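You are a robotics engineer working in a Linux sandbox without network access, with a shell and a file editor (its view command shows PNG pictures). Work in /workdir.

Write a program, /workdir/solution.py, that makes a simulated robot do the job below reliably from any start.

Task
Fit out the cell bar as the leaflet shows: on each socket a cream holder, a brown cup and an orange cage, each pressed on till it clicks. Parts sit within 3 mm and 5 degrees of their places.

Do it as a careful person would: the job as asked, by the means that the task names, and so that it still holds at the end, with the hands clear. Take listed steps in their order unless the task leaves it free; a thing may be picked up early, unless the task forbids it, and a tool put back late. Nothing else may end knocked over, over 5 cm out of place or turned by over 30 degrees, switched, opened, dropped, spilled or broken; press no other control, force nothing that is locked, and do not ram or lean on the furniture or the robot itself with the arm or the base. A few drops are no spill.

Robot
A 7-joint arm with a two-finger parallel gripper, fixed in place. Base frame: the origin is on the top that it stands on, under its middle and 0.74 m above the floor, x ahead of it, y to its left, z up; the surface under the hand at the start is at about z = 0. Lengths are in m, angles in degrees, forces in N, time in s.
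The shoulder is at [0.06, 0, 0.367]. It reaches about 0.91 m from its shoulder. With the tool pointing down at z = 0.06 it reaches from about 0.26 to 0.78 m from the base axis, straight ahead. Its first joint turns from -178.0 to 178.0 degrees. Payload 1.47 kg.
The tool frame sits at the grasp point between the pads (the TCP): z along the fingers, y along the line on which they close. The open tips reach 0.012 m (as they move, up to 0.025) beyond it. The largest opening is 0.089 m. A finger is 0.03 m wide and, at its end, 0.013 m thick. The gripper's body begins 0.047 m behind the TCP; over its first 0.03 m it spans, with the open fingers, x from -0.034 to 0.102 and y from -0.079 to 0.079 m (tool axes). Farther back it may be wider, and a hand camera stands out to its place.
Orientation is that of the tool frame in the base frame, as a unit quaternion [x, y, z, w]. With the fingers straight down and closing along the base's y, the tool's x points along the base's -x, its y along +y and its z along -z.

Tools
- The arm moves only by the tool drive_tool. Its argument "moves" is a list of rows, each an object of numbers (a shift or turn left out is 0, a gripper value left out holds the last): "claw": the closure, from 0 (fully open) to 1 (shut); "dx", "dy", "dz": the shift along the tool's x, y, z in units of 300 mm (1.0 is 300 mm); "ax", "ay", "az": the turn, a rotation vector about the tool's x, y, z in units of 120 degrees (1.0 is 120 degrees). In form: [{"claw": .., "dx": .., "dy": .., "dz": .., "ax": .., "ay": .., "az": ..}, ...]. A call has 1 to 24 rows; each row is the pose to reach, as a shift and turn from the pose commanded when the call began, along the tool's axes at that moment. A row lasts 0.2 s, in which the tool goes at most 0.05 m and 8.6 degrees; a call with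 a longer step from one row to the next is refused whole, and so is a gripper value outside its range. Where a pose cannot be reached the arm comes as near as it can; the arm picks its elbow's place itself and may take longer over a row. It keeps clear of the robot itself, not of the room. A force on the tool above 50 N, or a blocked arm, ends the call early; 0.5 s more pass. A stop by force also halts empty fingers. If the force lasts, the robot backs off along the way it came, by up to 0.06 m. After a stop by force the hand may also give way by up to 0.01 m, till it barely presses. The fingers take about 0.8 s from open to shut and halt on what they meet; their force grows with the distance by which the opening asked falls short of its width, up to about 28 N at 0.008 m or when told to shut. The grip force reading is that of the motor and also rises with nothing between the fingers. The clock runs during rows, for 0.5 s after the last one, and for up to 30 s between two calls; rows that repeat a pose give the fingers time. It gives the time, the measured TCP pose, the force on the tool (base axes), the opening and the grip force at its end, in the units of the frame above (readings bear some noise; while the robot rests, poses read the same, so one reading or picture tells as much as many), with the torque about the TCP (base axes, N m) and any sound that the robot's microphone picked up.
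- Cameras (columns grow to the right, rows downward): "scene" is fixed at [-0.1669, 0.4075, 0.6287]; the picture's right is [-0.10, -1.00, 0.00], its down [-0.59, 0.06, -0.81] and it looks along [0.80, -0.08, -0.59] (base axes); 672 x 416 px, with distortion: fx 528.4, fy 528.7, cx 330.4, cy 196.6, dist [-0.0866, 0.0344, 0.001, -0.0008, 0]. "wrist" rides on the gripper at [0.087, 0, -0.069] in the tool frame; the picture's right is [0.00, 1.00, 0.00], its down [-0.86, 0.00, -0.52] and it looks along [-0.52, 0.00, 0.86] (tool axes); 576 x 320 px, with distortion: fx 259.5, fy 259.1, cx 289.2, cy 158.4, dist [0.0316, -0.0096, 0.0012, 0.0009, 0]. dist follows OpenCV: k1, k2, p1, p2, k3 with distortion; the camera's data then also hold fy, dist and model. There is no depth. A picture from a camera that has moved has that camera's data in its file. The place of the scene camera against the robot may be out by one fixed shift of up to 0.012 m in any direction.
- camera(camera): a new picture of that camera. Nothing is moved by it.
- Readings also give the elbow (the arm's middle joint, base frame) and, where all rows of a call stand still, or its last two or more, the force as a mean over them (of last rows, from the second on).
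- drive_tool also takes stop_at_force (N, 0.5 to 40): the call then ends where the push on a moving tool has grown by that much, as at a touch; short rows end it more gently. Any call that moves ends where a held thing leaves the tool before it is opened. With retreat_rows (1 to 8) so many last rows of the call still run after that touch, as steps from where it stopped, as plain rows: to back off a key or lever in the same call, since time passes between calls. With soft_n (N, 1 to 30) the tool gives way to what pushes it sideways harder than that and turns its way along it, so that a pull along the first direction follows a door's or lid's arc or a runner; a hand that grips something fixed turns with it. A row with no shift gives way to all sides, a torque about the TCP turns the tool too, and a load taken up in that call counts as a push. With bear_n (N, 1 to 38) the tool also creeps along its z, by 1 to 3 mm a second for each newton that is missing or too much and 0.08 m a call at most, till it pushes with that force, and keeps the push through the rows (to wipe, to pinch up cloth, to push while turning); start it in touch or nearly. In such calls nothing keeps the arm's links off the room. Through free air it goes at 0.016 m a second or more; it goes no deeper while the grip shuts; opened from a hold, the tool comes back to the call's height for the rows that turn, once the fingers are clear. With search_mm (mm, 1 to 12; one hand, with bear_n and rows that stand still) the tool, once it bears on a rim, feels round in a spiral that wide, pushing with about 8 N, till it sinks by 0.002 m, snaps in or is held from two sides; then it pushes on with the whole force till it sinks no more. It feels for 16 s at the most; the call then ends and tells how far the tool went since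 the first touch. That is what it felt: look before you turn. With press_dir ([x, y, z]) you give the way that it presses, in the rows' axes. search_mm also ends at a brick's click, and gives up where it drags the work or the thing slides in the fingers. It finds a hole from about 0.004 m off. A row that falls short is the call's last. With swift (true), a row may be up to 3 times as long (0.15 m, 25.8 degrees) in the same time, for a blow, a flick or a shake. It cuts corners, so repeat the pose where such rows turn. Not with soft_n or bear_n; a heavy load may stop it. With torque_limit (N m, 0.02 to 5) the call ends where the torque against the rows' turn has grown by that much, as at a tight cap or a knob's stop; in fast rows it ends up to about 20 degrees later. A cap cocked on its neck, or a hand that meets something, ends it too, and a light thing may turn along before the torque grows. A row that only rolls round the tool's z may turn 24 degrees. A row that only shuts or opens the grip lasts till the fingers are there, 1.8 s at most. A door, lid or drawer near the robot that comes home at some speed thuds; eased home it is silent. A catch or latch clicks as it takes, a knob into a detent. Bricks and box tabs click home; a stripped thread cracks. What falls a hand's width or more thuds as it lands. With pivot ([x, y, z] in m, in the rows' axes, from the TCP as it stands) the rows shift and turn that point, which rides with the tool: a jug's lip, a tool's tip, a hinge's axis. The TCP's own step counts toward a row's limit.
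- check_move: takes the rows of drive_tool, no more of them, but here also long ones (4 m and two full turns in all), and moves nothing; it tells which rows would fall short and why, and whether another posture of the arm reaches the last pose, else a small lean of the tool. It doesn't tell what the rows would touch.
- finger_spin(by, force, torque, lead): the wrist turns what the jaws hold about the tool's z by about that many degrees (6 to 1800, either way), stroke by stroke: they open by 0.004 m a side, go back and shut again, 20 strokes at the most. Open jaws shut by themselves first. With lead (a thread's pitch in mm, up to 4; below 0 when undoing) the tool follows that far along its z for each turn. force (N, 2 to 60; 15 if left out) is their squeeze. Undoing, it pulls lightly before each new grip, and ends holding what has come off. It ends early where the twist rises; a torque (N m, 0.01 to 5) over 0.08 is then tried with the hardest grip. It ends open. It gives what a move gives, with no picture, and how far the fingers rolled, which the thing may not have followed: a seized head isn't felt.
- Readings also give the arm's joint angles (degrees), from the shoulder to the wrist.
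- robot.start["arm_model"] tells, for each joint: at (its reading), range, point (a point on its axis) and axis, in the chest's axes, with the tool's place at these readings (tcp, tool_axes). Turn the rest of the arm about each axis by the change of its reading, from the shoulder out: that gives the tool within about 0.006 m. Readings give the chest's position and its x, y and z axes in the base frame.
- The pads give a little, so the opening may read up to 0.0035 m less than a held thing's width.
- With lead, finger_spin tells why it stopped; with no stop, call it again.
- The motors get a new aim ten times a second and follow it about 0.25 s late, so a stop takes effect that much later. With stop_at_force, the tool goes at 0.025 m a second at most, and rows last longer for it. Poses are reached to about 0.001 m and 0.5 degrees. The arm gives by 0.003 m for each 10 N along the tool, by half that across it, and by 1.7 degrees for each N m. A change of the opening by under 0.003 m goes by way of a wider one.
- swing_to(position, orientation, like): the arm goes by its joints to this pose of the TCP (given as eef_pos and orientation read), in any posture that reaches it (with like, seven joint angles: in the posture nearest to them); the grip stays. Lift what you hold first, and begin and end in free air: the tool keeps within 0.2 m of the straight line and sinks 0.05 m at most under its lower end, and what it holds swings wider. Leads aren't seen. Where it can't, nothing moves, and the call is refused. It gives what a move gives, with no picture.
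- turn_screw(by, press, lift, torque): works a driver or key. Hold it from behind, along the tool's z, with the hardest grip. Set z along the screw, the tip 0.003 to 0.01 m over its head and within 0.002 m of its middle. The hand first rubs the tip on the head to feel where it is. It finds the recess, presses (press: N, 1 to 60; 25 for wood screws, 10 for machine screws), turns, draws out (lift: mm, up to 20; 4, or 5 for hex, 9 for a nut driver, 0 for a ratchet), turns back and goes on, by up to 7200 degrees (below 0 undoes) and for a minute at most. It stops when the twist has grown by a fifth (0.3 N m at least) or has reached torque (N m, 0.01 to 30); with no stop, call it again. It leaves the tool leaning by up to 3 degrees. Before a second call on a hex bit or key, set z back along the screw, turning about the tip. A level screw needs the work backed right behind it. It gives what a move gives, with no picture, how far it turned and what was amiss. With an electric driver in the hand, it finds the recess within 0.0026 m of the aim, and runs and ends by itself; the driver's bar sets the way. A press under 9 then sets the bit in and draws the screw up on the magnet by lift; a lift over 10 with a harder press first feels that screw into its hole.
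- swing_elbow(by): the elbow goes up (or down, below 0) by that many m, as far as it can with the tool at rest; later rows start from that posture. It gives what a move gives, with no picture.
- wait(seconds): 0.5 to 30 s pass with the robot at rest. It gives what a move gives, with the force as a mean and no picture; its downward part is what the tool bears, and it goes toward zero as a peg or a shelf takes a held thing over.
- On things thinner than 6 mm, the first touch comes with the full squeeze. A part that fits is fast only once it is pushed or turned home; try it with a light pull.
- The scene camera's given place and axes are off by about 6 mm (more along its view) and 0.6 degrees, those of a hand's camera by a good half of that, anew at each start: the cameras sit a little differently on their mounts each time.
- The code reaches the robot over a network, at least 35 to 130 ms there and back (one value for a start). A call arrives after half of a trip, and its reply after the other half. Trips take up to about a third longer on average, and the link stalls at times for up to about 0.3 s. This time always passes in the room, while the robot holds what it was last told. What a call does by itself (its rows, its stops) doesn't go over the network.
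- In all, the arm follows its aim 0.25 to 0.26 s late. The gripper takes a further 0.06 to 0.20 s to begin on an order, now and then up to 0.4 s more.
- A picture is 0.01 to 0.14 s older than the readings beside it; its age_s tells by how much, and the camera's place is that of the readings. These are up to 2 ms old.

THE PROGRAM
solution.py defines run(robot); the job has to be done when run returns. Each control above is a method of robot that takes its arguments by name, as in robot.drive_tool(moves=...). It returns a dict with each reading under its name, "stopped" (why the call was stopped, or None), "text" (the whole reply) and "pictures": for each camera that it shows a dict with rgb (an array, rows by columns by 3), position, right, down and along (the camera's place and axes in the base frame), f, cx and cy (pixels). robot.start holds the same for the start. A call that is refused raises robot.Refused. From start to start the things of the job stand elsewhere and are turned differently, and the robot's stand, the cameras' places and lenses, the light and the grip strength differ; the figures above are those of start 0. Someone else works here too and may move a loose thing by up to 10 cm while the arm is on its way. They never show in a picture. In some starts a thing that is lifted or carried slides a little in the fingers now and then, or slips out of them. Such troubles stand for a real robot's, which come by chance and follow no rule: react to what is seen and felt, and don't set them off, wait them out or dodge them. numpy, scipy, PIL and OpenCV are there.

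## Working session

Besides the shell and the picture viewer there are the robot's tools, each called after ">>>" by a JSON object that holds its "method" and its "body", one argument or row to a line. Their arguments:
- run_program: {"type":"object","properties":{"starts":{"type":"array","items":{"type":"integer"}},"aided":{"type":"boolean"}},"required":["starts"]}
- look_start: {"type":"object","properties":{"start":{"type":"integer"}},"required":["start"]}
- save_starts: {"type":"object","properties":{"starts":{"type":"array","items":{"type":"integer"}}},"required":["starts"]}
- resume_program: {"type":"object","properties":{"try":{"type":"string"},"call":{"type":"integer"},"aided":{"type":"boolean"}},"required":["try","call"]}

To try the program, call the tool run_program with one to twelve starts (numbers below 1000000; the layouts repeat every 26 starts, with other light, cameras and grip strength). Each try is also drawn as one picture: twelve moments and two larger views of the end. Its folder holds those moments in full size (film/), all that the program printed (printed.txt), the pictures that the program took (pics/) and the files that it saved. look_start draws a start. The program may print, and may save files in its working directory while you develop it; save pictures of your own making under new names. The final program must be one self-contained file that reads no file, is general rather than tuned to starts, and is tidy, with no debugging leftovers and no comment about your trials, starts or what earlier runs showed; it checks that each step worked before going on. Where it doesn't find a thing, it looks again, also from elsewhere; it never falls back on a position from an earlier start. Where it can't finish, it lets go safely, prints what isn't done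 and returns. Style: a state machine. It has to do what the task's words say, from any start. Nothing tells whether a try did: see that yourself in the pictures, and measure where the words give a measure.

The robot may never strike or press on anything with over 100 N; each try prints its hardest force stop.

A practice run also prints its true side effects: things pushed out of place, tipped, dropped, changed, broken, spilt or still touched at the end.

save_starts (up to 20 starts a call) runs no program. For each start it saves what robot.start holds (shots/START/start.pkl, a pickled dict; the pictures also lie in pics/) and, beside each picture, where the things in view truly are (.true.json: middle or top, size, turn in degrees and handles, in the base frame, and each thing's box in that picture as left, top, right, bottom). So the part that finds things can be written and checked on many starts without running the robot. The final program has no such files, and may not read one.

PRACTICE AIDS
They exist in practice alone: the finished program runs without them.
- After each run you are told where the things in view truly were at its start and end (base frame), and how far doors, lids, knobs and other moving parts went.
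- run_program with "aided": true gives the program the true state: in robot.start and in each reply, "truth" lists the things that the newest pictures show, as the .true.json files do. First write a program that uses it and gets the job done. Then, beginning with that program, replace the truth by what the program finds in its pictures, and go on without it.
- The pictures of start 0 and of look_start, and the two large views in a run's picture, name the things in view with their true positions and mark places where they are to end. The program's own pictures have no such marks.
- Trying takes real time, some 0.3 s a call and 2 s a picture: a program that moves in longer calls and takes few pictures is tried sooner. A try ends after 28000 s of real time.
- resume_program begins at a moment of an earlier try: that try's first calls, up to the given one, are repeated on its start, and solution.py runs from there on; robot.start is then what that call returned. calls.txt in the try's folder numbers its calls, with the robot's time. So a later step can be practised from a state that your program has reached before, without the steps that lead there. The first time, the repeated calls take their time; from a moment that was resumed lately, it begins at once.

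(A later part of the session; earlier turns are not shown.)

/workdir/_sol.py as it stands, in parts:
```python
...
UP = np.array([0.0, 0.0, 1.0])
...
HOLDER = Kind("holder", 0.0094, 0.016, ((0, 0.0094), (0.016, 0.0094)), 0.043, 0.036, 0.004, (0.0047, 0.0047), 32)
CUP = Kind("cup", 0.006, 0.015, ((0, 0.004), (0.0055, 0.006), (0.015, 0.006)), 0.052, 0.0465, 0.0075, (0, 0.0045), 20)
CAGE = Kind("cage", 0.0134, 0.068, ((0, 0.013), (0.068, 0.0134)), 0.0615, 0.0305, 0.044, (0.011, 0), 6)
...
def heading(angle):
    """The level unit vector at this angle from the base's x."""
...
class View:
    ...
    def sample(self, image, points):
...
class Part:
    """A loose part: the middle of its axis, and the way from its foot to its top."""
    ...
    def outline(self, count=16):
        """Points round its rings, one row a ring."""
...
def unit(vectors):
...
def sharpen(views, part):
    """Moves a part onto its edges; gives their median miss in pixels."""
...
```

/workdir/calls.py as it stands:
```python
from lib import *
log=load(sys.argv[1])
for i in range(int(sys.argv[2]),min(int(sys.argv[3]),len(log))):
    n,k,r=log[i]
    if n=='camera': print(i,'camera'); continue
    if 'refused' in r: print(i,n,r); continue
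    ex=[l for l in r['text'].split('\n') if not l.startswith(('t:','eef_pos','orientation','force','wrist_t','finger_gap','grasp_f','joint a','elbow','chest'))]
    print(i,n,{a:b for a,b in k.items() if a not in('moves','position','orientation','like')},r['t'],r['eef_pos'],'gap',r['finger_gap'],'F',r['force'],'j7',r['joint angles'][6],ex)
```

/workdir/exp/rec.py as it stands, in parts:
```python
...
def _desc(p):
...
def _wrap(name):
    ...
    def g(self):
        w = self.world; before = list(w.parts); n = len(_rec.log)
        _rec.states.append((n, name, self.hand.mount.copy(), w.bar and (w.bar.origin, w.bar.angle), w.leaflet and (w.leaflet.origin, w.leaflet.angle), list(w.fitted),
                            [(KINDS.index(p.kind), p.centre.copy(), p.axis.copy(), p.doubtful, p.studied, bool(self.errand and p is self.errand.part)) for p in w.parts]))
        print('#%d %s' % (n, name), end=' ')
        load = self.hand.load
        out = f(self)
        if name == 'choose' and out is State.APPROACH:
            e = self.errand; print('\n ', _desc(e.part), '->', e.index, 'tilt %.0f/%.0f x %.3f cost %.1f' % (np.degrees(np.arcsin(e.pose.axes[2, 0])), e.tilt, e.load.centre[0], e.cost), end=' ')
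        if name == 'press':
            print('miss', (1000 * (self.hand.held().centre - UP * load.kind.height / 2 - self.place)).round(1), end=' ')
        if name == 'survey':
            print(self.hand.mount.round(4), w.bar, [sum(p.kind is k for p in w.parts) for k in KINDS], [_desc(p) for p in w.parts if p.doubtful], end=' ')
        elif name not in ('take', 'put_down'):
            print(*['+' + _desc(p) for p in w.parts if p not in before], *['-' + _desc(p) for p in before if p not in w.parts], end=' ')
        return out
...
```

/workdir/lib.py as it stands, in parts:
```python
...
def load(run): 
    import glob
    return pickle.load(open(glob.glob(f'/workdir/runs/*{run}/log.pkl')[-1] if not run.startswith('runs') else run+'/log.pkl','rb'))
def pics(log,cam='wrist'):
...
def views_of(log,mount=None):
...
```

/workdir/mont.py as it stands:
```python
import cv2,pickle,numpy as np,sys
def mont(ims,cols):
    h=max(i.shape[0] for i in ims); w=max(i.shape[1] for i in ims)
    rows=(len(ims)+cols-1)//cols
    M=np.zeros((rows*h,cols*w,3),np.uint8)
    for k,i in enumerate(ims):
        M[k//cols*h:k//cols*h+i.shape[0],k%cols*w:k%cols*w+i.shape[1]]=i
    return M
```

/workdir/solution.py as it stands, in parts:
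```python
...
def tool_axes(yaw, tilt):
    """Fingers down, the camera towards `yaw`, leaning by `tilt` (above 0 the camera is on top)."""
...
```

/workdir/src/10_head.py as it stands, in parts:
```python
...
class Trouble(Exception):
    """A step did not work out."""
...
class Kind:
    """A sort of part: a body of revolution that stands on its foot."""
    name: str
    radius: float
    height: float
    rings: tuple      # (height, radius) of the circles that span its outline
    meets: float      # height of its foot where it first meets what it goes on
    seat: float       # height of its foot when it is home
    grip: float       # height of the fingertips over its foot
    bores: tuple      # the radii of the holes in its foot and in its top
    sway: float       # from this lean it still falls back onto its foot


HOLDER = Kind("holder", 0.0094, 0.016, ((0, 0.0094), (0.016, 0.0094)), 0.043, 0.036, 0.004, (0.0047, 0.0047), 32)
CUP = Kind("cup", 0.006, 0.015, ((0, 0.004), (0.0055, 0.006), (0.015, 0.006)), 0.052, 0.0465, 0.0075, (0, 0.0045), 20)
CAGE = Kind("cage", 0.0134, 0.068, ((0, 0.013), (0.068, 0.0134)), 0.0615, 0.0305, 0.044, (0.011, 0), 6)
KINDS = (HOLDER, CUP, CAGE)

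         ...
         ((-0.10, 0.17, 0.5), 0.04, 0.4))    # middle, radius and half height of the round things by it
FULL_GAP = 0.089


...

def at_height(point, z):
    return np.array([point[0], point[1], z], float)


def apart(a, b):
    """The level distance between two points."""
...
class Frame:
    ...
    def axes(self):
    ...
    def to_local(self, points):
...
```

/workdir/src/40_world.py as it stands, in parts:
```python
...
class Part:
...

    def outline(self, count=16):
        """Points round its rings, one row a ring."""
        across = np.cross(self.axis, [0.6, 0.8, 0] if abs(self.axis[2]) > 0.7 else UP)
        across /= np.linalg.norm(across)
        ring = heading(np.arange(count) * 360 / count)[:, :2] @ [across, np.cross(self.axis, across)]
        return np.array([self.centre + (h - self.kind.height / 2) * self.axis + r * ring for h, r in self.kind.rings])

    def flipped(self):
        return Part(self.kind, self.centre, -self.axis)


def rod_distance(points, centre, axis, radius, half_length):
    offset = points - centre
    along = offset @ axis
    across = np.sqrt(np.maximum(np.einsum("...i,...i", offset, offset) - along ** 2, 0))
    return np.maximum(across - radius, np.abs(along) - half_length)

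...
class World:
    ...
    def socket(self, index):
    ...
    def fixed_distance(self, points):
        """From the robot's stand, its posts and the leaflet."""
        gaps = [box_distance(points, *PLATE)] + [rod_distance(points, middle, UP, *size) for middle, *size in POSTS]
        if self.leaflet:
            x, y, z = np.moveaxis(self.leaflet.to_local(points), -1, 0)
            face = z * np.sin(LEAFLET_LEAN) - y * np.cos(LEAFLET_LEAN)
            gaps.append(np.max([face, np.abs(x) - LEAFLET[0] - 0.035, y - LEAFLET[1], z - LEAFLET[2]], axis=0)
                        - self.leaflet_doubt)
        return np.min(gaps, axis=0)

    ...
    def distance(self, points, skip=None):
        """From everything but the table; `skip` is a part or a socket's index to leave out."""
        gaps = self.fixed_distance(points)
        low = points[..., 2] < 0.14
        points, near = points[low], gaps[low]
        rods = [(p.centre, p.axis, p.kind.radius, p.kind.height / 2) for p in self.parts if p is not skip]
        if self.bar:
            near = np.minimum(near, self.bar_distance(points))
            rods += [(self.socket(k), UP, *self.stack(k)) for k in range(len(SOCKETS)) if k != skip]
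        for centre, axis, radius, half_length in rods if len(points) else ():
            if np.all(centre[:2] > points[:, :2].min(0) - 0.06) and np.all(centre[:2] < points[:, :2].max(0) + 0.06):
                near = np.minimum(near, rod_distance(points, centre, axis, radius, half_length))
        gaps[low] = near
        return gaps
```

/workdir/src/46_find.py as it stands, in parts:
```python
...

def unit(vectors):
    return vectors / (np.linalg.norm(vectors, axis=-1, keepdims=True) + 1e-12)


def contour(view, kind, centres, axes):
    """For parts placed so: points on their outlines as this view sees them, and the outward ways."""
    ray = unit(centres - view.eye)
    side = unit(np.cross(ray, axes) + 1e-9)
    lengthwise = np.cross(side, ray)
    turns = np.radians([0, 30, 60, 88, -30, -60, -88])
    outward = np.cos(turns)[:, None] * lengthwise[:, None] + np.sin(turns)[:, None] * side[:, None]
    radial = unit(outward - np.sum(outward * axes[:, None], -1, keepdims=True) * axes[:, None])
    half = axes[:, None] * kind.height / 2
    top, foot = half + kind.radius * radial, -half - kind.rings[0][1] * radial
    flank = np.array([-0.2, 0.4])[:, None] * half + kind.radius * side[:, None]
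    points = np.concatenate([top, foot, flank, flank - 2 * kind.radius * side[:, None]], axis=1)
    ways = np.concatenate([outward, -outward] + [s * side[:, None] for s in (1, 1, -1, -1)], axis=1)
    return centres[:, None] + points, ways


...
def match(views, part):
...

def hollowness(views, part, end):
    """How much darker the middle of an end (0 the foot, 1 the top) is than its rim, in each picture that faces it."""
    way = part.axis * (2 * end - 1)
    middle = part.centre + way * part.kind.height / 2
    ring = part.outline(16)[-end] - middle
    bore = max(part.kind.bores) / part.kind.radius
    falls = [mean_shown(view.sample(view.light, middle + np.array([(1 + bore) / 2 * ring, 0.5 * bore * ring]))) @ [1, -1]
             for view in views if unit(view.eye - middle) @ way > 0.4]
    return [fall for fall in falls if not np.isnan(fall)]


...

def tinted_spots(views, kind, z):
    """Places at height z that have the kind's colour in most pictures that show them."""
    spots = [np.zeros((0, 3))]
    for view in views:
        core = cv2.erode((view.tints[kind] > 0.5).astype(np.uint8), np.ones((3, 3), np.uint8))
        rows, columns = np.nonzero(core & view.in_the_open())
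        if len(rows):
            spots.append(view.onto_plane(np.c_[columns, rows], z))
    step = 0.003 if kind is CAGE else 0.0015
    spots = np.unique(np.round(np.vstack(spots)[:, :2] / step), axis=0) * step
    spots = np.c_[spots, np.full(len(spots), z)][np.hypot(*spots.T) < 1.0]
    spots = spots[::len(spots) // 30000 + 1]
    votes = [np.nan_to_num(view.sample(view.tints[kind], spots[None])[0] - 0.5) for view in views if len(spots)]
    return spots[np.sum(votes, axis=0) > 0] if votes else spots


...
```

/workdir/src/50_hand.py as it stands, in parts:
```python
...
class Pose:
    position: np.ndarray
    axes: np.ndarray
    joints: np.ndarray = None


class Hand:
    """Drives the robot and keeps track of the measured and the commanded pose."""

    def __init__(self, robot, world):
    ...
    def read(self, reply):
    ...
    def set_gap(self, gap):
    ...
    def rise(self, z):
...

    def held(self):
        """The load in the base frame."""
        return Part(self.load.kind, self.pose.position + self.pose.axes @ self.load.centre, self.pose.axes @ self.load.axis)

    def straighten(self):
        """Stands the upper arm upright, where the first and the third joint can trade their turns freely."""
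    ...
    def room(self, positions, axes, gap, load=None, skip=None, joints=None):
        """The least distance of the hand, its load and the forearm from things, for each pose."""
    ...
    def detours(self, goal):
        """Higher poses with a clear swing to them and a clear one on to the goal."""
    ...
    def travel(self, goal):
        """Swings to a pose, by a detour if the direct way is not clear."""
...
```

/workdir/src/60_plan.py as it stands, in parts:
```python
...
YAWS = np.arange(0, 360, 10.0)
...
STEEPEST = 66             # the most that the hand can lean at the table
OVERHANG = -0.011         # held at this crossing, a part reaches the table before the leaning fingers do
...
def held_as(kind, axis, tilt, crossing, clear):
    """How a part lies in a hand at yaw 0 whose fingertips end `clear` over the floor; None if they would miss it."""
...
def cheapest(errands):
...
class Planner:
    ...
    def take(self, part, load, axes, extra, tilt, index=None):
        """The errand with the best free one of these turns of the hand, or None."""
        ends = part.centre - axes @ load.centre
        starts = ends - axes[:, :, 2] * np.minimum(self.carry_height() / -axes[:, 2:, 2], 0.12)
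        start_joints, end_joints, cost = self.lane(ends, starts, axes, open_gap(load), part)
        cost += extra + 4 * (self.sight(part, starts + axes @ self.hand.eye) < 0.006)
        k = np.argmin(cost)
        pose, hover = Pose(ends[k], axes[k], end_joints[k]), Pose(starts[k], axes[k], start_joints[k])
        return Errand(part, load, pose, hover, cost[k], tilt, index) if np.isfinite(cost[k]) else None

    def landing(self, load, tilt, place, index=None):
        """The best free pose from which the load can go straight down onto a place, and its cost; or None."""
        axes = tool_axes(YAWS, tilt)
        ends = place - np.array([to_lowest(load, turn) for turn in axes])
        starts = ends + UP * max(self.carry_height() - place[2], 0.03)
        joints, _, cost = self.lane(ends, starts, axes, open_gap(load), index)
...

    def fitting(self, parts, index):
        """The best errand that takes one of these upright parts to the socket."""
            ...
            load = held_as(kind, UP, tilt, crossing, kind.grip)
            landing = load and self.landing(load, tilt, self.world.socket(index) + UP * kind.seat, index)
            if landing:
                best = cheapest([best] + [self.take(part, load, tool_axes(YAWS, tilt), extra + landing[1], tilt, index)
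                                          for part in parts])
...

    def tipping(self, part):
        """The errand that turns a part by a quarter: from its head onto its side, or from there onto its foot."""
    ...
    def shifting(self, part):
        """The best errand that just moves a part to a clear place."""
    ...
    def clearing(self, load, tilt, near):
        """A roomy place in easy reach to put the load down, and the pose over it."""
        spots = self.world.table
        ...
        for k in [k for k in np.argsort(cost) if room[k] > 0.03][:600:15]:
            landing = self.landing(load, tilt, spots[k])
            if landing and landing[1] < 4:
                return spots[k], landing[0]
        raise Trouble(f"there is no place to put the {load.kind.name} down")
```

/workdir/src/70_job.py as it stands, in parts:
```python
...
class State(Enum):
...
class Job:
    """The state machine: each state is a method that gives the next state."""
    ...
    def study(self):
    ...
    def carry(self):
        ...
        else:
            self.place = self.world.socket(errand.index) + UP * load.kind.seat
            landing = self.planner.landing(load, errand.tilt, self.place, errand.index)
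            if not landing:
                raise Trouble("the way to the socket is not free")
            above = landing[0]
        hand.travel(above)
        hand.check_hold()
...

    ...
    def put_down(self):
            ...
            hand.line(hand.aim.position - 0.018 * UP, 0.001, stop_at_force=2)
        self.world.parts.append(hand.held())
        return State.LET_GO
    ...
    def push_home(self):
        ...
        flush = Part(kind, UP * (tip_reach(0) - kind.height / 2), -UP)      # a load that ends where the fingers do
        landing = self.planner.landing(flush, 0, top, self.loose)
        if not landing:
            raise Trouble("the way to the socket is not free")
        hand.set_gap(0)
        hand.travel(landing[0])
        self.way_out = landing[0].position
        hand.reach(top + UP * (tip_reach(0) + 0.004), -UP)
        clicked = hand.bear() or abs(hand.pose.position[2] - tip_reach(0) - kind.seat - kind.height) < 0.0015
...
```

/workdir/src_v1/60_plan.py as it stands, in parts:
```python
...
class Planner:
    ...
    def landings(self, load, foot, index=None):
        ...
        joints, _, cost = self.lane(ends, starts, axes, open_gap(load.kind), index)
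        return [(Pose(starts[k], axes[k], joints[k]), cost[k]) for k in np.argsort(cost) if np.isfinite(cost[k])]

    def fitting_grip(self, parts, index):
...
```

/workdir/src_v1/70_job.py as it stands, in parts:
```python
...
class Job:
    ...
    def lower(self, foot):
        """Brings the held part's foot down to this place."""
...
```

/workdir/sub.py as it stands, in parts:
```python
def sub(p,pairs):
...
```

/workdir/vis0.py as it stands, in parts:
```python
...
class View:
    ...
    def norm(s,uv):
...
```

>>> {"method": "run_program", "body": {
  "starts": [21],
  "aided": true
}}

```text
start 21: the program ran to its end; ended at 339 s after 196 calls; force stops 0; side effects: none; picture: runs/013_start21/film.png
truly, at the start (base frame, m): cup holder middle [0.764, 0.27, 0.008], turned -140.0 degrees; cell cup middle [0.801, 0.37, 0.008], turned 21.0 degrees; queen cage middle [0.277, 0.157, 0.034], turned -43.0 degrees; cup holder middle [0.248, 0.346, 0.008], turned 43.0 degrees; cell cup middle [0.356, 0.36, 0.008], turned 116.0 degrees; queen cage middle [0.657, 0.127, 0.034], turned 19.0 degrees; cup holder middle [0.608, 0.407, 0.008], turned 74.0 degrees; cell cup middle [0.44, 0.423, 0.008], turned -64.0 degrees; queen cage middle [0.549, 0.409, 0.034], turned 13.0 degrees; cup holder middle [0.331, 0.183, 0.008], turned -94.0 degrees; cell cup middle [0.288, 0.363, 0.008], turned 128.0 degrees; queen cage middle [0.467, 0.218, 0.034], turned -148.0 degrees; cup holder middle [0.46, 0.366, 0.008], turned -44.0 degrees; cell cup middle [0.389, 0.385, 0.008], turned -88.0 degrees; queen cage middle [0.491, 0.138, 0.034], turned 155.0 degrees
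truly, at the end (base frame, m): cup holder middle [0.764, 0.27, 0.008], turned -140.0 degrees; cell cup middle [0.801, 0.37, 0.008], turned 21.0 degrees; queen cage middle [0.277, 0.157, 0.034], turned -43.0 degrees; cup holder middle [0.248, 0.346, 0.008], turned 43.0 degrees; cell cup middle [0.073, 0.416, 0.006], turned 130.0 degrees; queen cage middle [0.657, 0.127, 0.034], turned 19.0 degrees; cup holder middle [0.608, 0.407, 0.008], turned 74.0 degrees; cell cup middle [0.44, 0.423, 0.008], turned -64.0 degrees; queen cage middle [0.549, 0.409, 0.034], turned 13.0 degrees; cup holder middle [0.331, 0.183, 0.008], turned -94.0 degrees; cell cup middle [0.288, 0.363, 0.008], turned 128.0 degrees; queen cage middle [0.467, 0.218, 0.034], turned -148.0 degrees; cup holder middle [0.166, 0.39, 0.008], turned -130.0 degrees; cell cup middle [0.389, 0.385, 0.008], turned -88.0 degrees; queen cage middle [0.1, 0.343, 0.014], turned -130.0 degrees; wedge block middle [-0.13, 0.305, 0.025], turned 180.0 degrees
!! step 0 put holder(0.169,0.384,0.011 ly30?) seen holder(0.172,0.384,0.009 ly30) call 45
!! step 1 put holder(0.171,0.382,0.012 up?) seen holder(0.177,0.384,0.008 up) call 71
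!! step 2 put holder(0.169,0.384,0.012 ly-50?) seen holder(0.164,0.388,0.009 ly-45) call 97
!! step 3 put holder(0.171,0.384,0.011 up?) seen holder(0.166,0.390,0.008 up) call 123
!! step 0 put cup(0.071,0.414,0.006 ly40?) seen cup(0.075,0.417,0.007 down) call 148
!! step 0 put cage(0.098,0.344,0.027 ly140?) seen cage(0.102,0.342,0.013 ly140) call 174
!! shift put cage(0.099,0.343,0.013 ly-40?) seen cage(0.100,0.342,0.013 ly140) call 197
!! no errand cage 1
real 222 s cpu 53 s
```

```bash
cd /workdir; cat > crops.py <<'E'
from lib import *
def study_sets(run):
    log=load(run); d=glob.glob(f'runs/*{run}')[-1]; S=pickle.load(open(d+'/states.pkl','rb')); out=[]
    for k,st in enumerate(S):
        if st[1]=='study':
            end=S[k+1][0] if k+1<len(S) else len(log)
            V=[v for v in views_of(log,st[2]) if st[0]<=v.idx<end]
            out.append((st,V))
    return out
if __name__=='__main__':
    ims=[]
    for st,V in study_sets(sys.argv[1]):
        row=[]
        for v in V:
            im=cv2.resize(v.rgb[110:210,240:340].astype(np.uint8),None,fx=2.2,fy=2.2,interpolation=cv2.INTER_CUBIC); cv2.putText(im,str(v.idx),(5,20),0,.6,(255,255,0),1); row.append(im)
        ims+=row+[row[0]*0]*(4-len(row))
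    cv2.imwrite('v/a.png',mont(ims,8)[...,::-1])
E
python crops.py 013_start21; python - <<'E'
from lib import *
L=load('013_start21')
for i in (44,70,96,122,147,173,196):
    r=L[i][2]; print(i,[ (t['name'],t['centre'],t.get('tilt'),t['yaw']) for t in r['truth'] if t['centre'][0]<.2])
print([i for i,(n,k,r) in enumerate(L) if 'refused' in r])
E
python calls.py 013_start21 28 40 | cut -c1-200
```

```text
44 [('cup holder', [0.172, 0.385, 0.009], 90, -60.0), ('wedge block', [-0.13, 0.305, 0.025], 0, 180.0)]
70 [('cup holder', [0.177, 0.384, 0.008], 180, -139.0), ('wedge block', [-0.13, 0.305, 0.025], 0, 180.0)]
96 [('cup holder', [0.164, 0.388, 0.009], 90, -135.0)]
122 [('cup holder', [0.166, 0.39, 0.008], 0, -130.0)]
147 [('cell cup', [0.073, 0.416, 0.006], 90, 130.0), ('cup holder', [0.166, 0.39, 0.008], 0, -130.0), ('wedge block', [-0.13, 0.305, 0.025], 0, 180.0)]
173 [('cell cup', [0.073, 0.416, 0.006], 90, 130.0), ('cup holder', [0.166, 0.39, 0.008], 0, -130.0), ('queen cage', [0.102, 0.343, 0.014], 90, -131.0)]
196 [('cell cup', [0.073, 0.416, 0.006], 90, 130.0), ('cup holder', [0.166, 0.39, 0.008], 0, -130.0), ('queen cage', [0.1, 0.343, 0.014], 90, -130.0), ('wedge block', [-0.13, 0.305, 0.025], 0, 180.0)]
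[]
28 swing_to {} 61.1 [0.1833, 0.3914, 0.1149] gap 0.0188 F [0.4, -0.1, -0.5] j7 -159.9 []
29 drive_tool {'stop_at_force': 6} 64.8 [0.1831, 0.3908, 0.0422] gap 0.0188 F [0.9, -0.4, -0.7] j7 -161.0 ["joints allow a turn about the tool's z of: [360.0, -60.0]"]
30 drive_tool {} 65.8 [0.1827, 0.3917, 0.0403] gap 0.0188 F [-0.5, -0.6, -0.8] j7 -160.9 ["joints allow a turn about the tool's z of: [360.0, -60.0]"]
31 drive_tool {} 66.7 [0.1817, 0.3909, 0.0377] gap 0.0188 F [-0.1, -0.2, 0.1] j7 -161.0 ["joints allow a turn about the tool's z of: [360.0, -60.0]"]
32 drive_tool {'stop_at_force': 2} 69.1 [0.1817, 0.3916, 0.0301] gap 0.0188 F [-0.6, 0.6, 0.8] j7 -160.9 ["joints allow a turn about the tool's z of: [360.0, -60.0]", "stopped in row 9: the force on t
33 drive_tool {} 70.3 [0.1817, 0.3916, 0.0301] gap 0.0321 F [0.2, 0.4, 0.4] j7 -160.9 ['mean force: [-0.14, 0.41, -0.03]', "joints allow a turn about the tool's z of: [360.0, -60.0]"]
34 drive_tool {} 72.1 [0.183, 0.3934, 0.1148] gap 0.0321 F [-0.6, 0.2, 0.0] j7 -158.1 ["joints allow a turn about the tool's z of: [360.0, -70.0]"]
35 swing_to {} 73.7 [0.2123, 0.364, 0.1597] gap 0.0321 F [-0.1, -0.8, -0.7] j7 -128.1 []
36 swing_to {} 75.5 [0.1374, 0.3724, 0.108] gap 0.0321 F [-0.3, -0.3, 0.0] j7 -94.1 []
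37 drive_tool {} 76.9 [0.1372, 0.373, 0.1079] gap 0.0889 F [-0.7, 0.7, -0.2] j7 -93.7 ['mean force: [-0.15, -0.2, -0.2]', "joints allow a turn about the tool's z of: [310.0, -90.0]"]
38 camera
39 swing_to {} 79.1 [0.1575, 0.4159, 0.1081] gap 0.0889 F [-0.1, 0.6, 1.4] j7 -25.0 []
```

View /workdir/v/a.png

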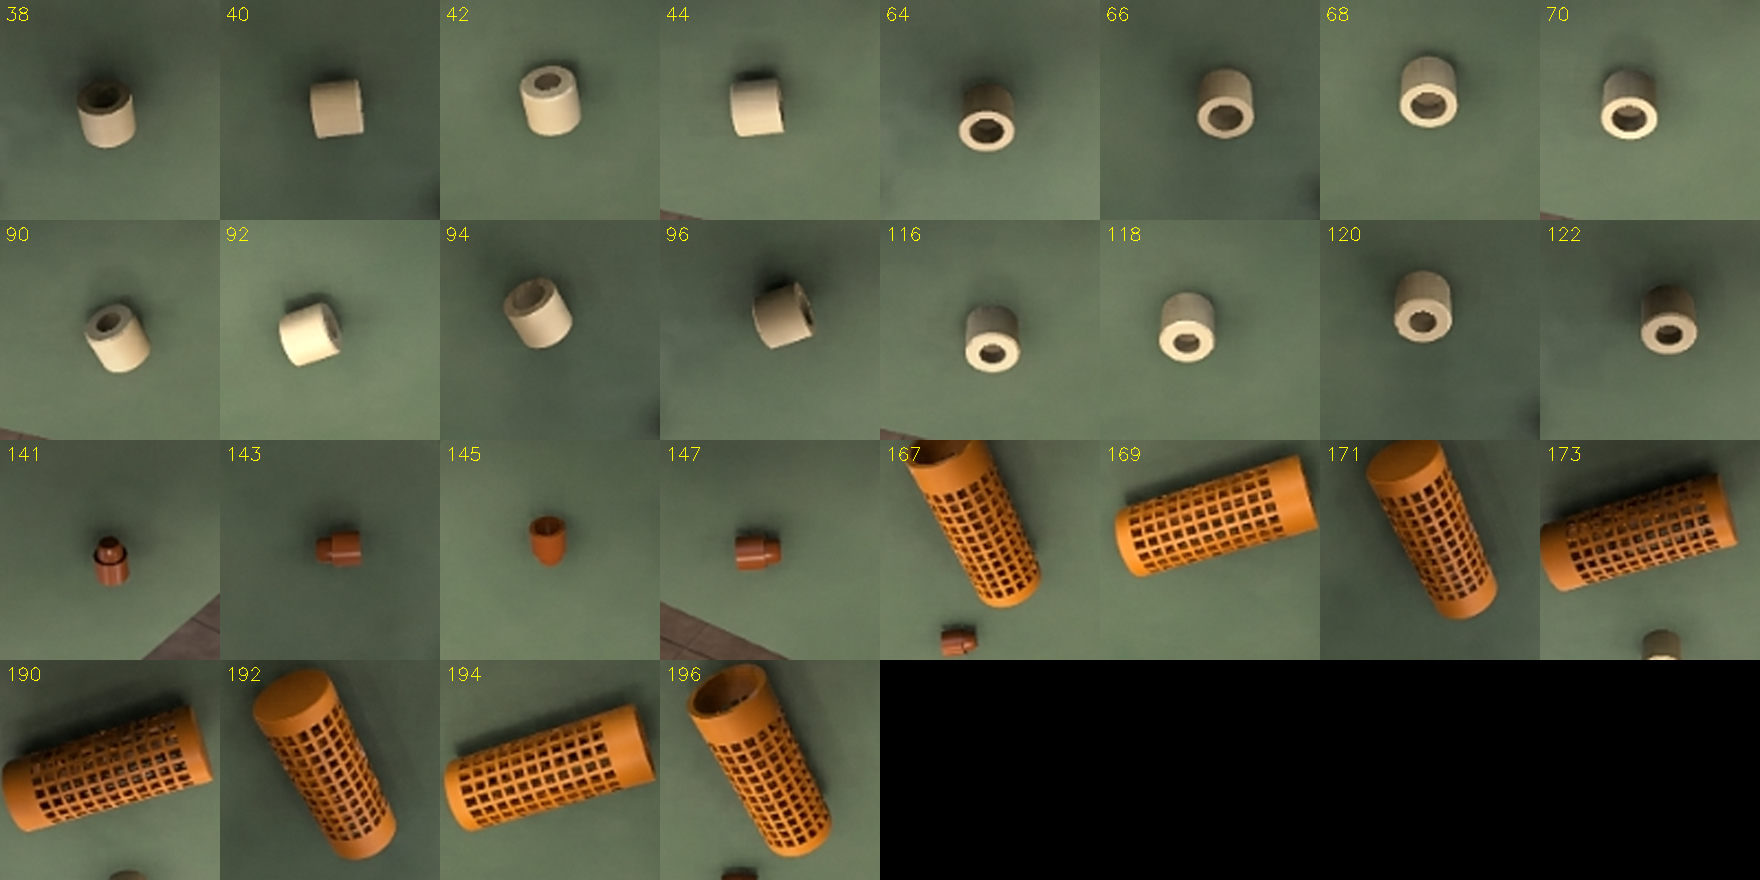

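View /workdir/runs/013_start21/film.png

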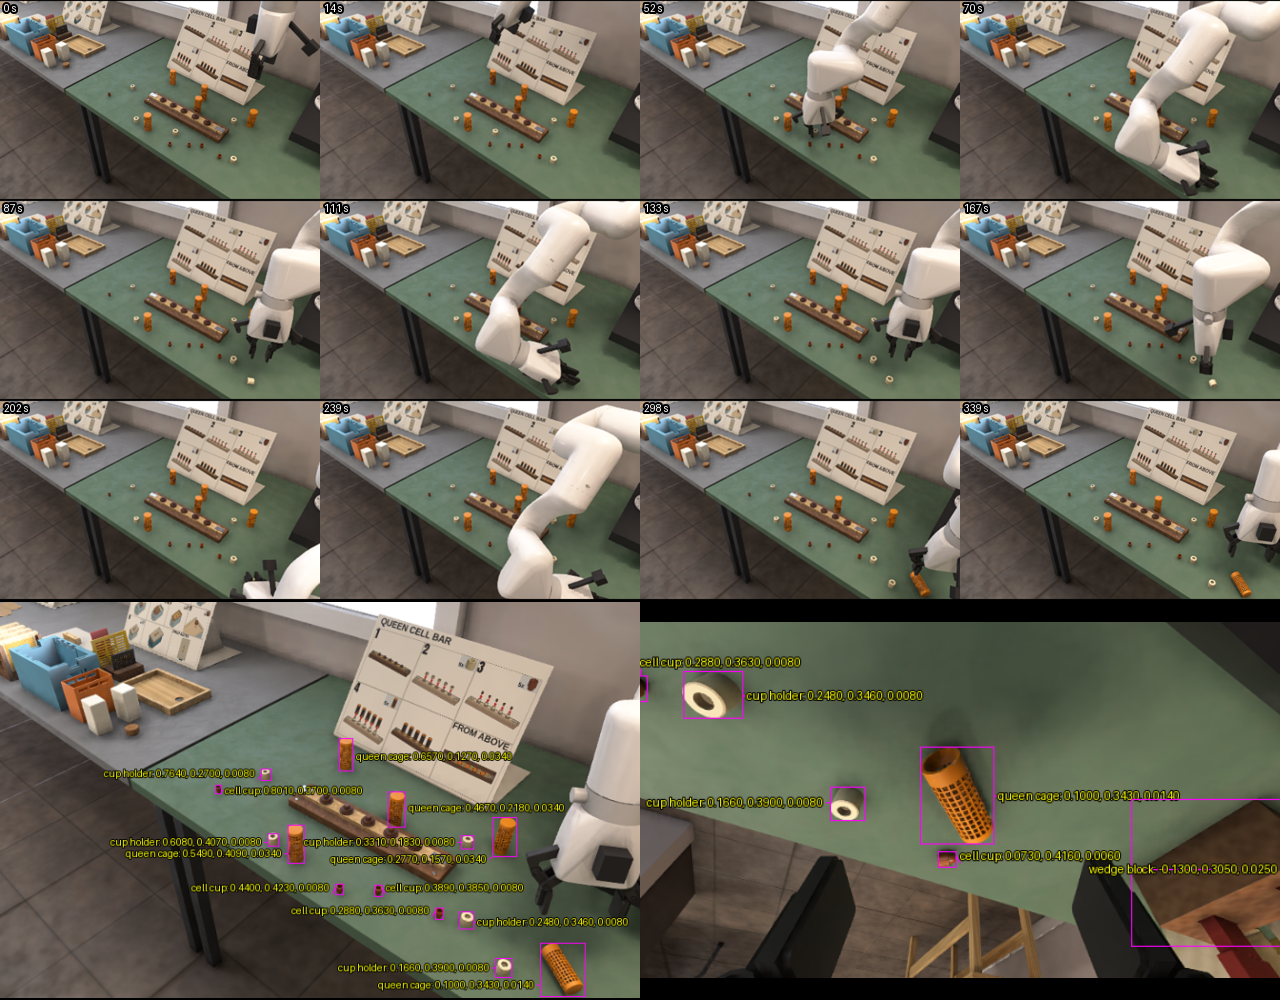

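```bash
cd /workdir
cat > t14.py <<'E'
from crops import *
sets=study_sets('013_start21')+study_sets('012_start0')
lab=[(HOLDER,(.172,.385),heading(30)),(HOLDER,(.177,.384),-UP),(HOLDER,(.164,.388),heading(-45)),(HOLDER,(.166,.39),UP),(CUP,(.073,.416),heading(40)),(CAGE,(.102,.343),heading(139)),(CAGE,(.1,.343),heading(140)),(CAGE,(.467,.158),heading(-20))]
R=np.arange(0,10.1,.5)
for (st,V),(kind,c,ax) in zip(sets,lab):
    p=Part(kind,np.array([*c,kind.radius if ax[2]==0 else kind.height/2]),ax)
    m=sharpen(V,p); print(kind.name,ax,p.centre,p.axis,'miss %.2f'%m)
    if kind is CAGE:
        H=np.arange(0,69,2)
        for v in V:
            n=unit(v.eye-p.centre); n=unit(n-(n@p.axis)*p.axis); s=np.cross(n,p.axis)
            pts=p.centre+(H[:,None,None]/1000-.034)*p.axis+.0134*(np.cos(np.linspace(-.6,.6,15))[:,None]*n+np.sin(np.linspace(-.6,.6,15))[:,None]*s)
            print('  ',v.idx,(100*v.sample(v.light,pts).mean(1)).round().astype(int).tolist())
        continue
    for end in (0,1):
        way=p.axis*(2*end-1); mid=p.centre+way*kind.height/2; ring=unit(p.outline(24)[-end]-mid)
        for v in V:
            if unit(v.eye-mid)@way>.4:
                pr=v.sample(v.light,mid+R[:,None,None]/1000*ring).mean(1)
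                print('  ',v.idx,'end',end,(100*pr).round().astype(int).tolist(),'edge',R[np.argmax(np.gradient(pr)[:15])])
E
python t14.py
```

```text
holder [0.866 0.5   0.   ] [0.1718 0.3843 0.0094] [0.8662 0.4997 0.    ] miss 0.32
   38 end 0 [-140, -139, -137, -134, -131, -128, -125, -123, -122, -120, -116, -109, -99, -88, -79, -74, -71, -68, -60, -49, -36] edge 6.0
   42 end 1 [-35, -35, -36, -36, -36, -36, -34, -28, -17, 1, 18, 26, 30, 31, 31, 32, 32, 30, 24, 16, 9] edge 4.5
holder [-0. -0. -1.] [0.1768 0.3836 0.008 ] [ 0.  0. -1.] miss 0.17
   64 end 0 [-99, -99, -95, -91, -86, -82, -79, -77, -76, -71, -53, -23, 14, 42, 55, 61, 61, 57, 47, 28, 8] edge 5.5
   66 end 0 [-62, -62, -61, -61, -60, -58, -57, -56, -55, -51, -40, -19, 5, 26, 38, 42, 44, 41, 34, 18, 0] edge 6.0
   68 end 0 [-33, -32, -29, -27, -25, -22, -18, -15, -13, -11, -3, 16, 43, 66, 76, 79, 79, 77, 69, 52, 33] edge 6.0
   70 end 0 [-78, -79, -74, -68, -62, -57, -54, -52, -50, -47, -34, -9, 23, 47, 59, 63, 63, 61, 52, 34, 13] edge 5.5
holder [ 0.7071 -0.7071  0.    ] [0.1637 0.3875 0.0094] [ 0.7052 -0.709   0.    ] miss 0.40
   94 end 0 [-59, -59, -58, -57, -56, -56, -55, -54, -54, -53, -52, -48, -43, -37, -32, -30, -29, -29, -27, -26, -25] edge 6.0
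   90 end 1 [-90, -90, -90, -91, -91, -90, -86, -77, -62, -44, -28, -19, -15, -14, -14, -12, -10, -9, -10, -12, -14] edge 4.5
holder [0. 0. 1.] [0.1663 0.3896 0.008 ] [0. 0. 1.] miss 0.31
   116 end 1 [-77, -74, -72, -68, -62, -56, -47, -32, -7, 23, 47, 60, 65, 66, 66, 65, 62, 54, 42, 27, 14] edge 4.0
   118 end 1 [-17, -17, -16, -16, -16, -14, -12, -1, 17, 39, 59, 72, 78, 80, 80, 81, 80, 75, 65, 48, 30] edge 4.5
   120 end 1 [-48, -48, -48, -49, -50, -51, -49, -42, -21, 5, 27, 41, 46, 47, 47, 48, 47, 44, 34, 16, -4] edge 4.5
   122 end 1 [-105, -102, -97, -92, -88, -82, -74, -56, -27, 8, 37, 52, 58, 59, 59, 58, 55, 46, 33, 16, 2] edge 4.0
cup [0.766  0.6428 0.    ] [0.0732 0.4154 0.006 ] [0.7488 0.6628 0.    ] miss 0.34
   141 end 0 [-180, -180, -180, -177, -168, -147, -117, -89, -68, -57, -50, -48, -47, -46, -45, -45, -44, -41, -38, -37, -36] edge 3.0
   145 end 1 [-100, -103, -107, -112, -116, -118, -119, -116, -108, -91, -73, -54, -39, -28, -21, -17, -14, -12, -10, -8, -6] edge 5.0
cage [-0.7547  0.6561  0.    ] [0.1019 0.3425 0.0134] [-0.7604  0.6495  0.    ] miss 0.38
   167 [-40, -12, -11, -9, -7, -5, -43, -68, -19, -59, -17, -52, -39, -29, -58, -10, -55, -15, -40, -38, -18, -51, -11, -60, -14, -44, -36, -17, -53, -5, -56, -28, 16, 19, 13]
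   169 [-4, 34, 35, 35, 35, 36, -18, -16, 11, -27, 28, -23, 10, -15, -11, 21, -23, 29, -19, 11, -3, -13, 27, -20, 29, -12, 3, 6, -19, 30, -24, 5, 46, 45, 29]
   171 [0, 8, 5, 4, 3, -9, -48, -23, -40, -38, -20, -57, -21, -51, -27, -40, -57, -23, -63, -20, -62, -42, -37, -66, -16, -76, -24, -63, -48, -33, -79, -20, -3, -4, -24]
   173 [-17, -30, -32, -32, -33, -35, -87, -70, -61, -85, -43, -80, -52, -84, -74, -60, -73, -46, -76, -53, -73, -63, -49, -66, -48, -71, -63, -59, -79, -42, -75, -46, -30, -31, -37]
cage [-0.766   0.6428  0.    ] [0.0995 0.3423 0.0134] [-0.7678  0.6407  0.    ] miss 0.44
   190 [-13, -31, -33, -35, -36, -36, -79, -92, -54, -100, -52, -72, -73, -73, -85, -49, -86, -48, -92, -67, -67, -80, -48, -72, -52, -79, -71, -51, -78, -37, -73, -60, -31, -33, -36]
   192 [0, 7, 4, 4, 4, -5, -52, -19, -41, -40, -21, -53, -10, -54, -25, -36, -53, -15, -61, -16, -52, -43, -27, -73, -14, -73, -28, -54, -56, -25, -74, -27, -2, -4, -18]
   194 [-21, 32, 32, 34, 35, 35, -14, -30, 14, -44, 27, -45, 1, -17, -21, 24, -30, 26, -20, 2, -3, -20, 24, -27, 28, -22, -1, 4, -27, 28, -28, 2, 45, 45, 30]
   196 [-30, -15, -13, -10, -8, -6, -51, -61, -20, -60, -13, -59, -28, -35, -55, -12, -55, -8, -50, -28, -31, -48, -11, -59, -7, -48, -24, -27, -46, -6, -56, -20, 18, 20, 12]
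cage [ 0.9397 -0.342   0.    ] [0.4671 0.158  0.0134] [ 0.9366 -0.3504  0.    ] miss 0.44
   55 [-28, 24, 25, 24, 24, 24, -24, -38, 1, -53, 1, -45, -21, -22, -48, -7, -64, -7, -46, -26, -20, -50, -6, -57, -20, -45, -40, -31, -54, -14, -55, -27, 12, 16, 3]
   57 [-1, 29, 29, 29, 29, 29, -9, -23, 7, -41, 14, -34, -7, -17, -31, 9, -37, 12, -31, -14, -12, -33, 15, -35, 9, -36, -12, -9, -35, 13, -41, -5, 27, 28, 8]
   59 [5, 17, 16, 16, 17, 12, -26, -8, -16, -21, -2, -29, 0, -32, -16, -12, -44, 2, -40, -10, -26, -27, -10, -42, 4, -45, -8, -21, -30, -5, -49, 0, 24, 25, 8]
   61 [-9, -4, -3, -4, -3, -2, -62, -47, -31, -63, -14, -64, -30, -53, -51, -26, -63, -18, -60, -29, -48, -54, -26, -67, -16, -65, -31, -48, -56, -27, -62, -33, -6, -4, -14]
```

```bash
cd /workdir; python - <<'E'
from sub import sub
sub('src/10_head.py',[("""    bores: tuple      # the radii of the holes in its foot and in its top
    sway: float       # from this lean it still falls back onto its foot
""","""    sway: float       # from this lean it still falls back onto its foot
    marks: tuple      # pairs of a brighter and a darker circle that tell its foot from its top
"""),
("""HOLDER = Kind("holder", 0.0094, 0.016, ((0, 0.0094), (0.016, 0.0094)), 0.043, 0.036, 0.004, (0.0047, 0.0047), 32)
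CUP = Kind("cup", 0.006, 0.015, ((0, 0.004), (0.0055, 0.006), (0.015, 0.006)), 0.052, 0.0465, 0.0075, (0, 0.0045), 20)
CAGE = Kind("cage", 0.0134, 0.068, ((0, 0.013), (0.068, 0.0134)), 0.0615, 0.0305, 0.044, (0.011, 0), 6)
""","""HOLDER = Kind("holder", 0.0094, 0.016, rings=((0, 0.0094), (0.016, 0.0094)), meets=0.043, seat=0.036, grip=0.004, sway=32,
              marks=(((0, 0.0066), (0, 0.005)), ((0.016, 0.0053), (0.016, 0.0037))))
CUP = Kind("cup", 0.006, 0.015, rings=((0, 0.0032), (0.0055, 0.006), (0.015, 0.006)), meets=0.052, seat=0.0465, grip=0.0075,
           sway=20, marks=(((0.015, 0.0054), (0.015, 0.0035)),))
CAGE = Kind("cage", 0.0134, 0.068, rings=((0, 0.013), (0.068, 0.0134)), meets=0.0615, seat=0.0305, grip=0.044, sway=6,
            marks=(((0.007, 0.0134), (0.061, 0.0134)), ((0.009, 0.0134), (0.059, 0.0134))))
"""),
("FULL_GAP = 0.089\n","FENCE = (0.52, 0.3)                          # this far along the bar begin other people's things, at most so high\nFULL_GAP = 0.089\n"),
("def at_height(point, z):",'''def unit(vectors):
    return vectors / (np.linalg.norm(vectors, axis=-1, keepdims=True) + 1e-12)


def at_height(point, z):''')])
sub('src/40_world.py',[('''    def outline(self, count=16):
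        """Points round its rings, one row a ring."""''','''    def outline(self, count=16, rings=None):
        """Points round its rings, one row a ring."""'''),
("""        across = np.cross(self.axis, [0.6, 0.8, 0] if abs(self.axis[2]) > 0.7 else UP)
        across /= np.linalg.norm(across)
""","""        across = unit(np.cross(self.axis, [0.6, 0.8, 0] if abs(self.axis[2]) > 0.7 else UP))
"""),
("for h, r in self.kind.rings])","for h, r in rings or self.kind.rings])"),
('''        return Part(self.kind, self.centre, -self.axis)
''','''        return Part(self.kind, self.centre, -self.axis)

    def settled(self):
        """How it comes to rest when it is let go at the table."""
        if abs(self.axis[2]) > 0.8:
            return Part(self.kind, at_height(self.centre, self.kind.height / 2), UP * np.sign(self.axis[2]))
        return Part(self.kind, at_height(self.centre, self.kind.radius), unit(at_height(self.axis, 0)))
'''),
('''        """From the robot's stand, its posts and the leaflet."""''','''        """From the robot's stand, its posts, the leaflet and the rest of the room."""'''),
("""        if self.leaflet:
            x, y, z""","""        if self.bar:
            gaps.append(np.maximum(FENCE[0] - np.abs(self.bar.to_local(points)[..., 0]), points[..., 2] - FENCE[1]))
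        if self.leaflet:
            x, y, z""")])
s=open('src/46_find.py').read()
a=s.index('def unit('); b=s.index('def contour('); s=s[:a]+s[b:]
a=s.index('def hollowness('); b=s.index('def tinted_spots(')
s=s[:a]+'''def markedness(views, part):
    """How clearly the pictures show a part's marks where it has them."""
    falls = [0.0]
    for mark in part.kind.marks:
        rings = part.outline(24, mark)
        end = {0: -1, part.kind.height: 1}.get(mark[0][0])
        normals = end * part.axis if end else unit(rings[0] - rings[0].mean(axis=0))
        for view in views:
            bright, dark = view.sample(view.light, rings)
            falls += list((bright - dark)[np.sum(unit(view.eye - rings[0]) * normals, axis=1) > 0.45])
    return np.nanmean(np.clip(falls, -0.7, 0.7))


def fitness(views, part):
    return np.nan_to_num(match(views, part)) + 0.3 * markedness(views, part) + 0.02 * part.upright


'''+s[b:]
open('src/46_find.py','w').write(s)
sub('src/50_hand.py',[('''    def held(self):
        """The load in the base frame."""
        return Part(self.load.kind, self.pose.position + self.pose.axes @ self.load.centre, self.pose.axes @ self.load.axis)

''',''),('''    joints: np.ndarray = None
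''','''    joints: np.ndarray = None

    def carries(self, load):
        """A load at this pose, in the base frame."""
        return Part(load.kind, self.position + self.axes @ load.centre, self.axes @ load.axis)
''')])
sub('src/60_plan.py',[('''    def landing(self, load, tilt, place, index=None):
        """The best free pose from which the load can go straight down onto a place, and its cost; or None."""''','''    def landings(self, load, tilt, place, index=None):
        """The free poses from which the load can go straight down onto a place, with their costs; the best first."""'''),
("""        k = np.argmin(cost)
        return (Pose(starts[k], axes[k], joints[k]), cost[k]) if np.isfinite(cost[k]) else None
""","""        return [(Pose(starts[k], axes[k], joints[k]), cost[k]) for k in np.argsort(cost) if np.isfinite(cost[k])]
"""),
("""            landing = load and self.landing(load, tilt, self.world.socket(index) + UP * kind.seat, index)
            if landing:
                best = cheapest([best] + [self.take(part, load, tool_axes(YAWS, tilt), extra + landing[1], tilt, index)""","""            landings = load and self.landings(load, tilt, self.world.socket(index) + UP * kind.seat, index)
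            if landings:
                best = cheapest([best] + [self.take(part, load, tool_axes(YAWS, tilt), extra + landings[0][1], tilt, index)"""),
('''        """A roomy place in easy reach to put the load down, and the pose over it."""''','''        """A roomy place to put the load down where it can be taken again, and the pose over it."""'''),
("""            landing = self.landing(load, tilt, spots[k])
            if landing and landing[1] < 4:
                return spots[k], landing[0]
""","""            for pose, effort in self.landings(load, tilt, spots[k])[:18:2]:
                part = pose.carries(load).settled()
                if effort < 4 and (part.upright or self.tipping(part)):
                    return spots[k], pose
""")])
sub('src/70_job.py',[("""            landing = self.planner.landing(load, errand.tilt, self.place, errand.index)
            if not landing:
                raise Trouble("the way to the socket is not free")
            above = landing[0]
""","""            above = self.planner.over_socket(load, errand.tilt, self.place, errand.index)
"""),
("self.world.parts.append(hand.held())","self.world.parts.append(hand.pose.carries(hand.load).settled())"),
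("""        landing = self.planner.landing(flush, 0, top, self.loose)
        if not landing:
            raise Trouble("the way to the socket is not free")
        hand.set_gap(0)
        hand.travel(landing[0])
        self.way_out = landing[0].position
""","""        above = self.planner.over_socket(flush, 0, top, self.loose)
        hand.set_gap(0)
        hand.travel(above)
        self.way_out = above.position
""")])
sub('src/60_plan.py',[("    def fitting(self, parts, index):",'''    def over_socket(self, load, tilt, place, index):
        landings = self.landings(load, tilt, place, index)
        if not landings:
            raise Trouble("the way to the socket is not free")
        return landings[0][0]

    def fitting(self, parts, index):''')])
sub('exp/rec.py',[("self.hand.held()","self.hand.pose.carries(load)")])
E
cat > exp/e6.py <<'E'


_CAP = (900, 1500)
def _until(job, state, stop=State.CHOOSE):
    while state is not stop:
        state = getattr(job, state.name.lower())()
def _do(job, e, label):
    kind = e.part.kind
    job.errand = e; e.part.studied = True; e.part.doubtful = False
    _until(job, State.APPROACH)
    put = job.world.parts[-1]; job.suspect = put; job.study()
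    got = min((p for p in job.world.parts if p.kind is kind), key=lambda p: apart(p.centre, put.centre))
    t = min((t for t in _rec.log[-1][2]['truth'] if t['name'].endswith(kind.name)), key=lambda t: apart(t['centre'], put.centre))
    seen = _desc(got)
    tilt = t.get('tilt', 0)
    got.axis = UP if tilt < 30 else -UP if tilt > 150 else heading(t['yaw'] + 90.0)
    if got.lying and got.axis @ (put.axis if put.lying else job.hand_axis) < 0: got.axis = -got.axis
    got.centre = np.array(t['centre']); got.centre = got.settled().centre
    print('\n!!', label, 'put', _desc(put), 'seen', seen, 'true', _desc(got), len(_rec.log))
    return got
def run(robot):
    job = Job(robot); pl = job.planner; job.hand_axis = UP
    _until(job, State.FIND_BAR)
    for kind in (CUP, CAGE):
      try:
        part = min((p for p in job.world.parts if p.kind is kind), key=lambda p: abs(np.hypot(*p.centre[:2]) - 0.5) - job.world.distance(p.centre[None], p)[0])
        for step in range(4):
            if step == 1: part.axis = -part.axis
            e = pl.take(part, held_as(kind, UP, 0, OVERHANG, kind.height - 0.011), tool_axes(YAWS, 0), 0, STEEPEST) if part.upright else pl.tipping(part)
            if not e:
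                part = _do(job, pl.shifting(part), 'shift'); e = pl.tipping(part)
            part = _do(job, e, 'step %d' % step)
      except Trouble as t:
        print('!!', t); job.hand.load and job.hand.set_gap(0.04); job.hand.load = None; job.hand.rise(0.15)
E
cat src/*.py exp/e6.py exp/rec.py > solution.py; python -c "import solution"
```

```text
(no output)
```

>>> {"method": "run_program", "body": {
  "starts": [16],
  "aided": true
}}

```text
start 16: the program ran to its end; ended at 234 s after 133 calls; force stops 0; side effects: none; picture: runs/014_start16/film.png
truly, at the start (base frame, m): cup holder middle [0.42, -0.222, 0.008], turned 16.0 degrees; cell cup middle [0.533, -0.136, 0.008], turned -72.0 degrees; queen cage middle [0.593, -0.052, 0.034], turned 0.0 degrees; cup holder middle [0.449, 0.009, 0.008], turned 126.0 degrees; cell cup middle [0.327, -0.136, 0.008], turned 26.0 degrees; queen cage middle [0.261, 0.037, 0.034], turned 42.0 degrees; cup holder middle [0.27, -0.152, 0.008], turned 111.0 degrees; cell cup middle [0.208, 0.015, 0.008], turned -10.0 degrees; queen cage middle [0.456, 0.054, 0.034], turned -168.0 degrees; cup holder middle [0.543, -0.085, 0.008], turned 14.0 degrees; cell cup middle [0.097, -0.15, 0.008], turned -164.0 degrees; queen cage middle [0.432, -0.152, 0.034], turned 89.0 degrees; cup holder middle [0.341, -0.014, 0.008], turned 30.0 degrees; cell cup middle [0.236, -0.241, 0.008], turned 1.0 degrees; queen cage middle [0.37, -0.2, 0.034], turned -14.0 degrees
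truly, at the end (base frame, m): cup holder middle [0.42, -0.222, 0.008], turned 16.0 degrees; cell cup middle [0.525, -0.09, 0.008], turned 89.0 degrees; queen cage middle [0.593, -0.052, 0.034], turned 0.0 degrees; cup holder middle [0.449, 0.009, 0.008], turned 126.0 degrees; cell cup middle [0.327, -0.136, 0.008], turned 26.0 degrees; queen cage middle [0.261, 0.037, 0.034], turned 42.0 degrees; cup holder middle [0.27, -0.152, 0.008], turned 111.0 degrees; cell cup middle [0.208, 0.015, 0.008], turned -10.0 degrees; queen cage middle [0.456, 0.054, 0.034], turned -168.0 degrees; cup holder middle [0.543, -0.085, 0.008], turned 14.0 degrees; cell cup middle [0.097, -0.15, 0.008], turned -164.0 degrees; queen cage middle [0.526, -0.198, 0.034], turned -149.0 degrees; cup holder middle [0.341, -0.014, 0.008], turned 30.0 degrees; cell cup middle [0.236, -0.241, 0.008], turned 1.0 degrees; queen cage middle [0.37, -0.2, 0.034], turned -14.0 degrees; cell bar leaflet middle [0.325, -0.404, 0.133], turned 176.0 degrees
!! there is no place to put the cup down
!! step 0 put cage(0.491,-0.185,0.013 ly-80?) seen cage(0.482,-0.192,0.013 ly101) true cage(0.482,-0.191,0.013 ly-79) 53
!! step 1 put cage(0.520,-0.207,0.034 up?) seen cage(0.522,-0.206,0.034 down) true cage(0.522,-0.205,0.034 up) 79
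!! step 2 put cage(0.500,-0.225,0.013 ly40?) seen cage(0.498,-0.231,0.013 ly39) true cage(0.499,-0.230,0.013 ly40) 109
!! step 3 put cage(0.530,-0.196,0.034 up?) seen cage(0.527,-0.199,0.034 down) true cage(0.526,-0.198,0.034 up) 134
real 153 s cpu 35 s
```

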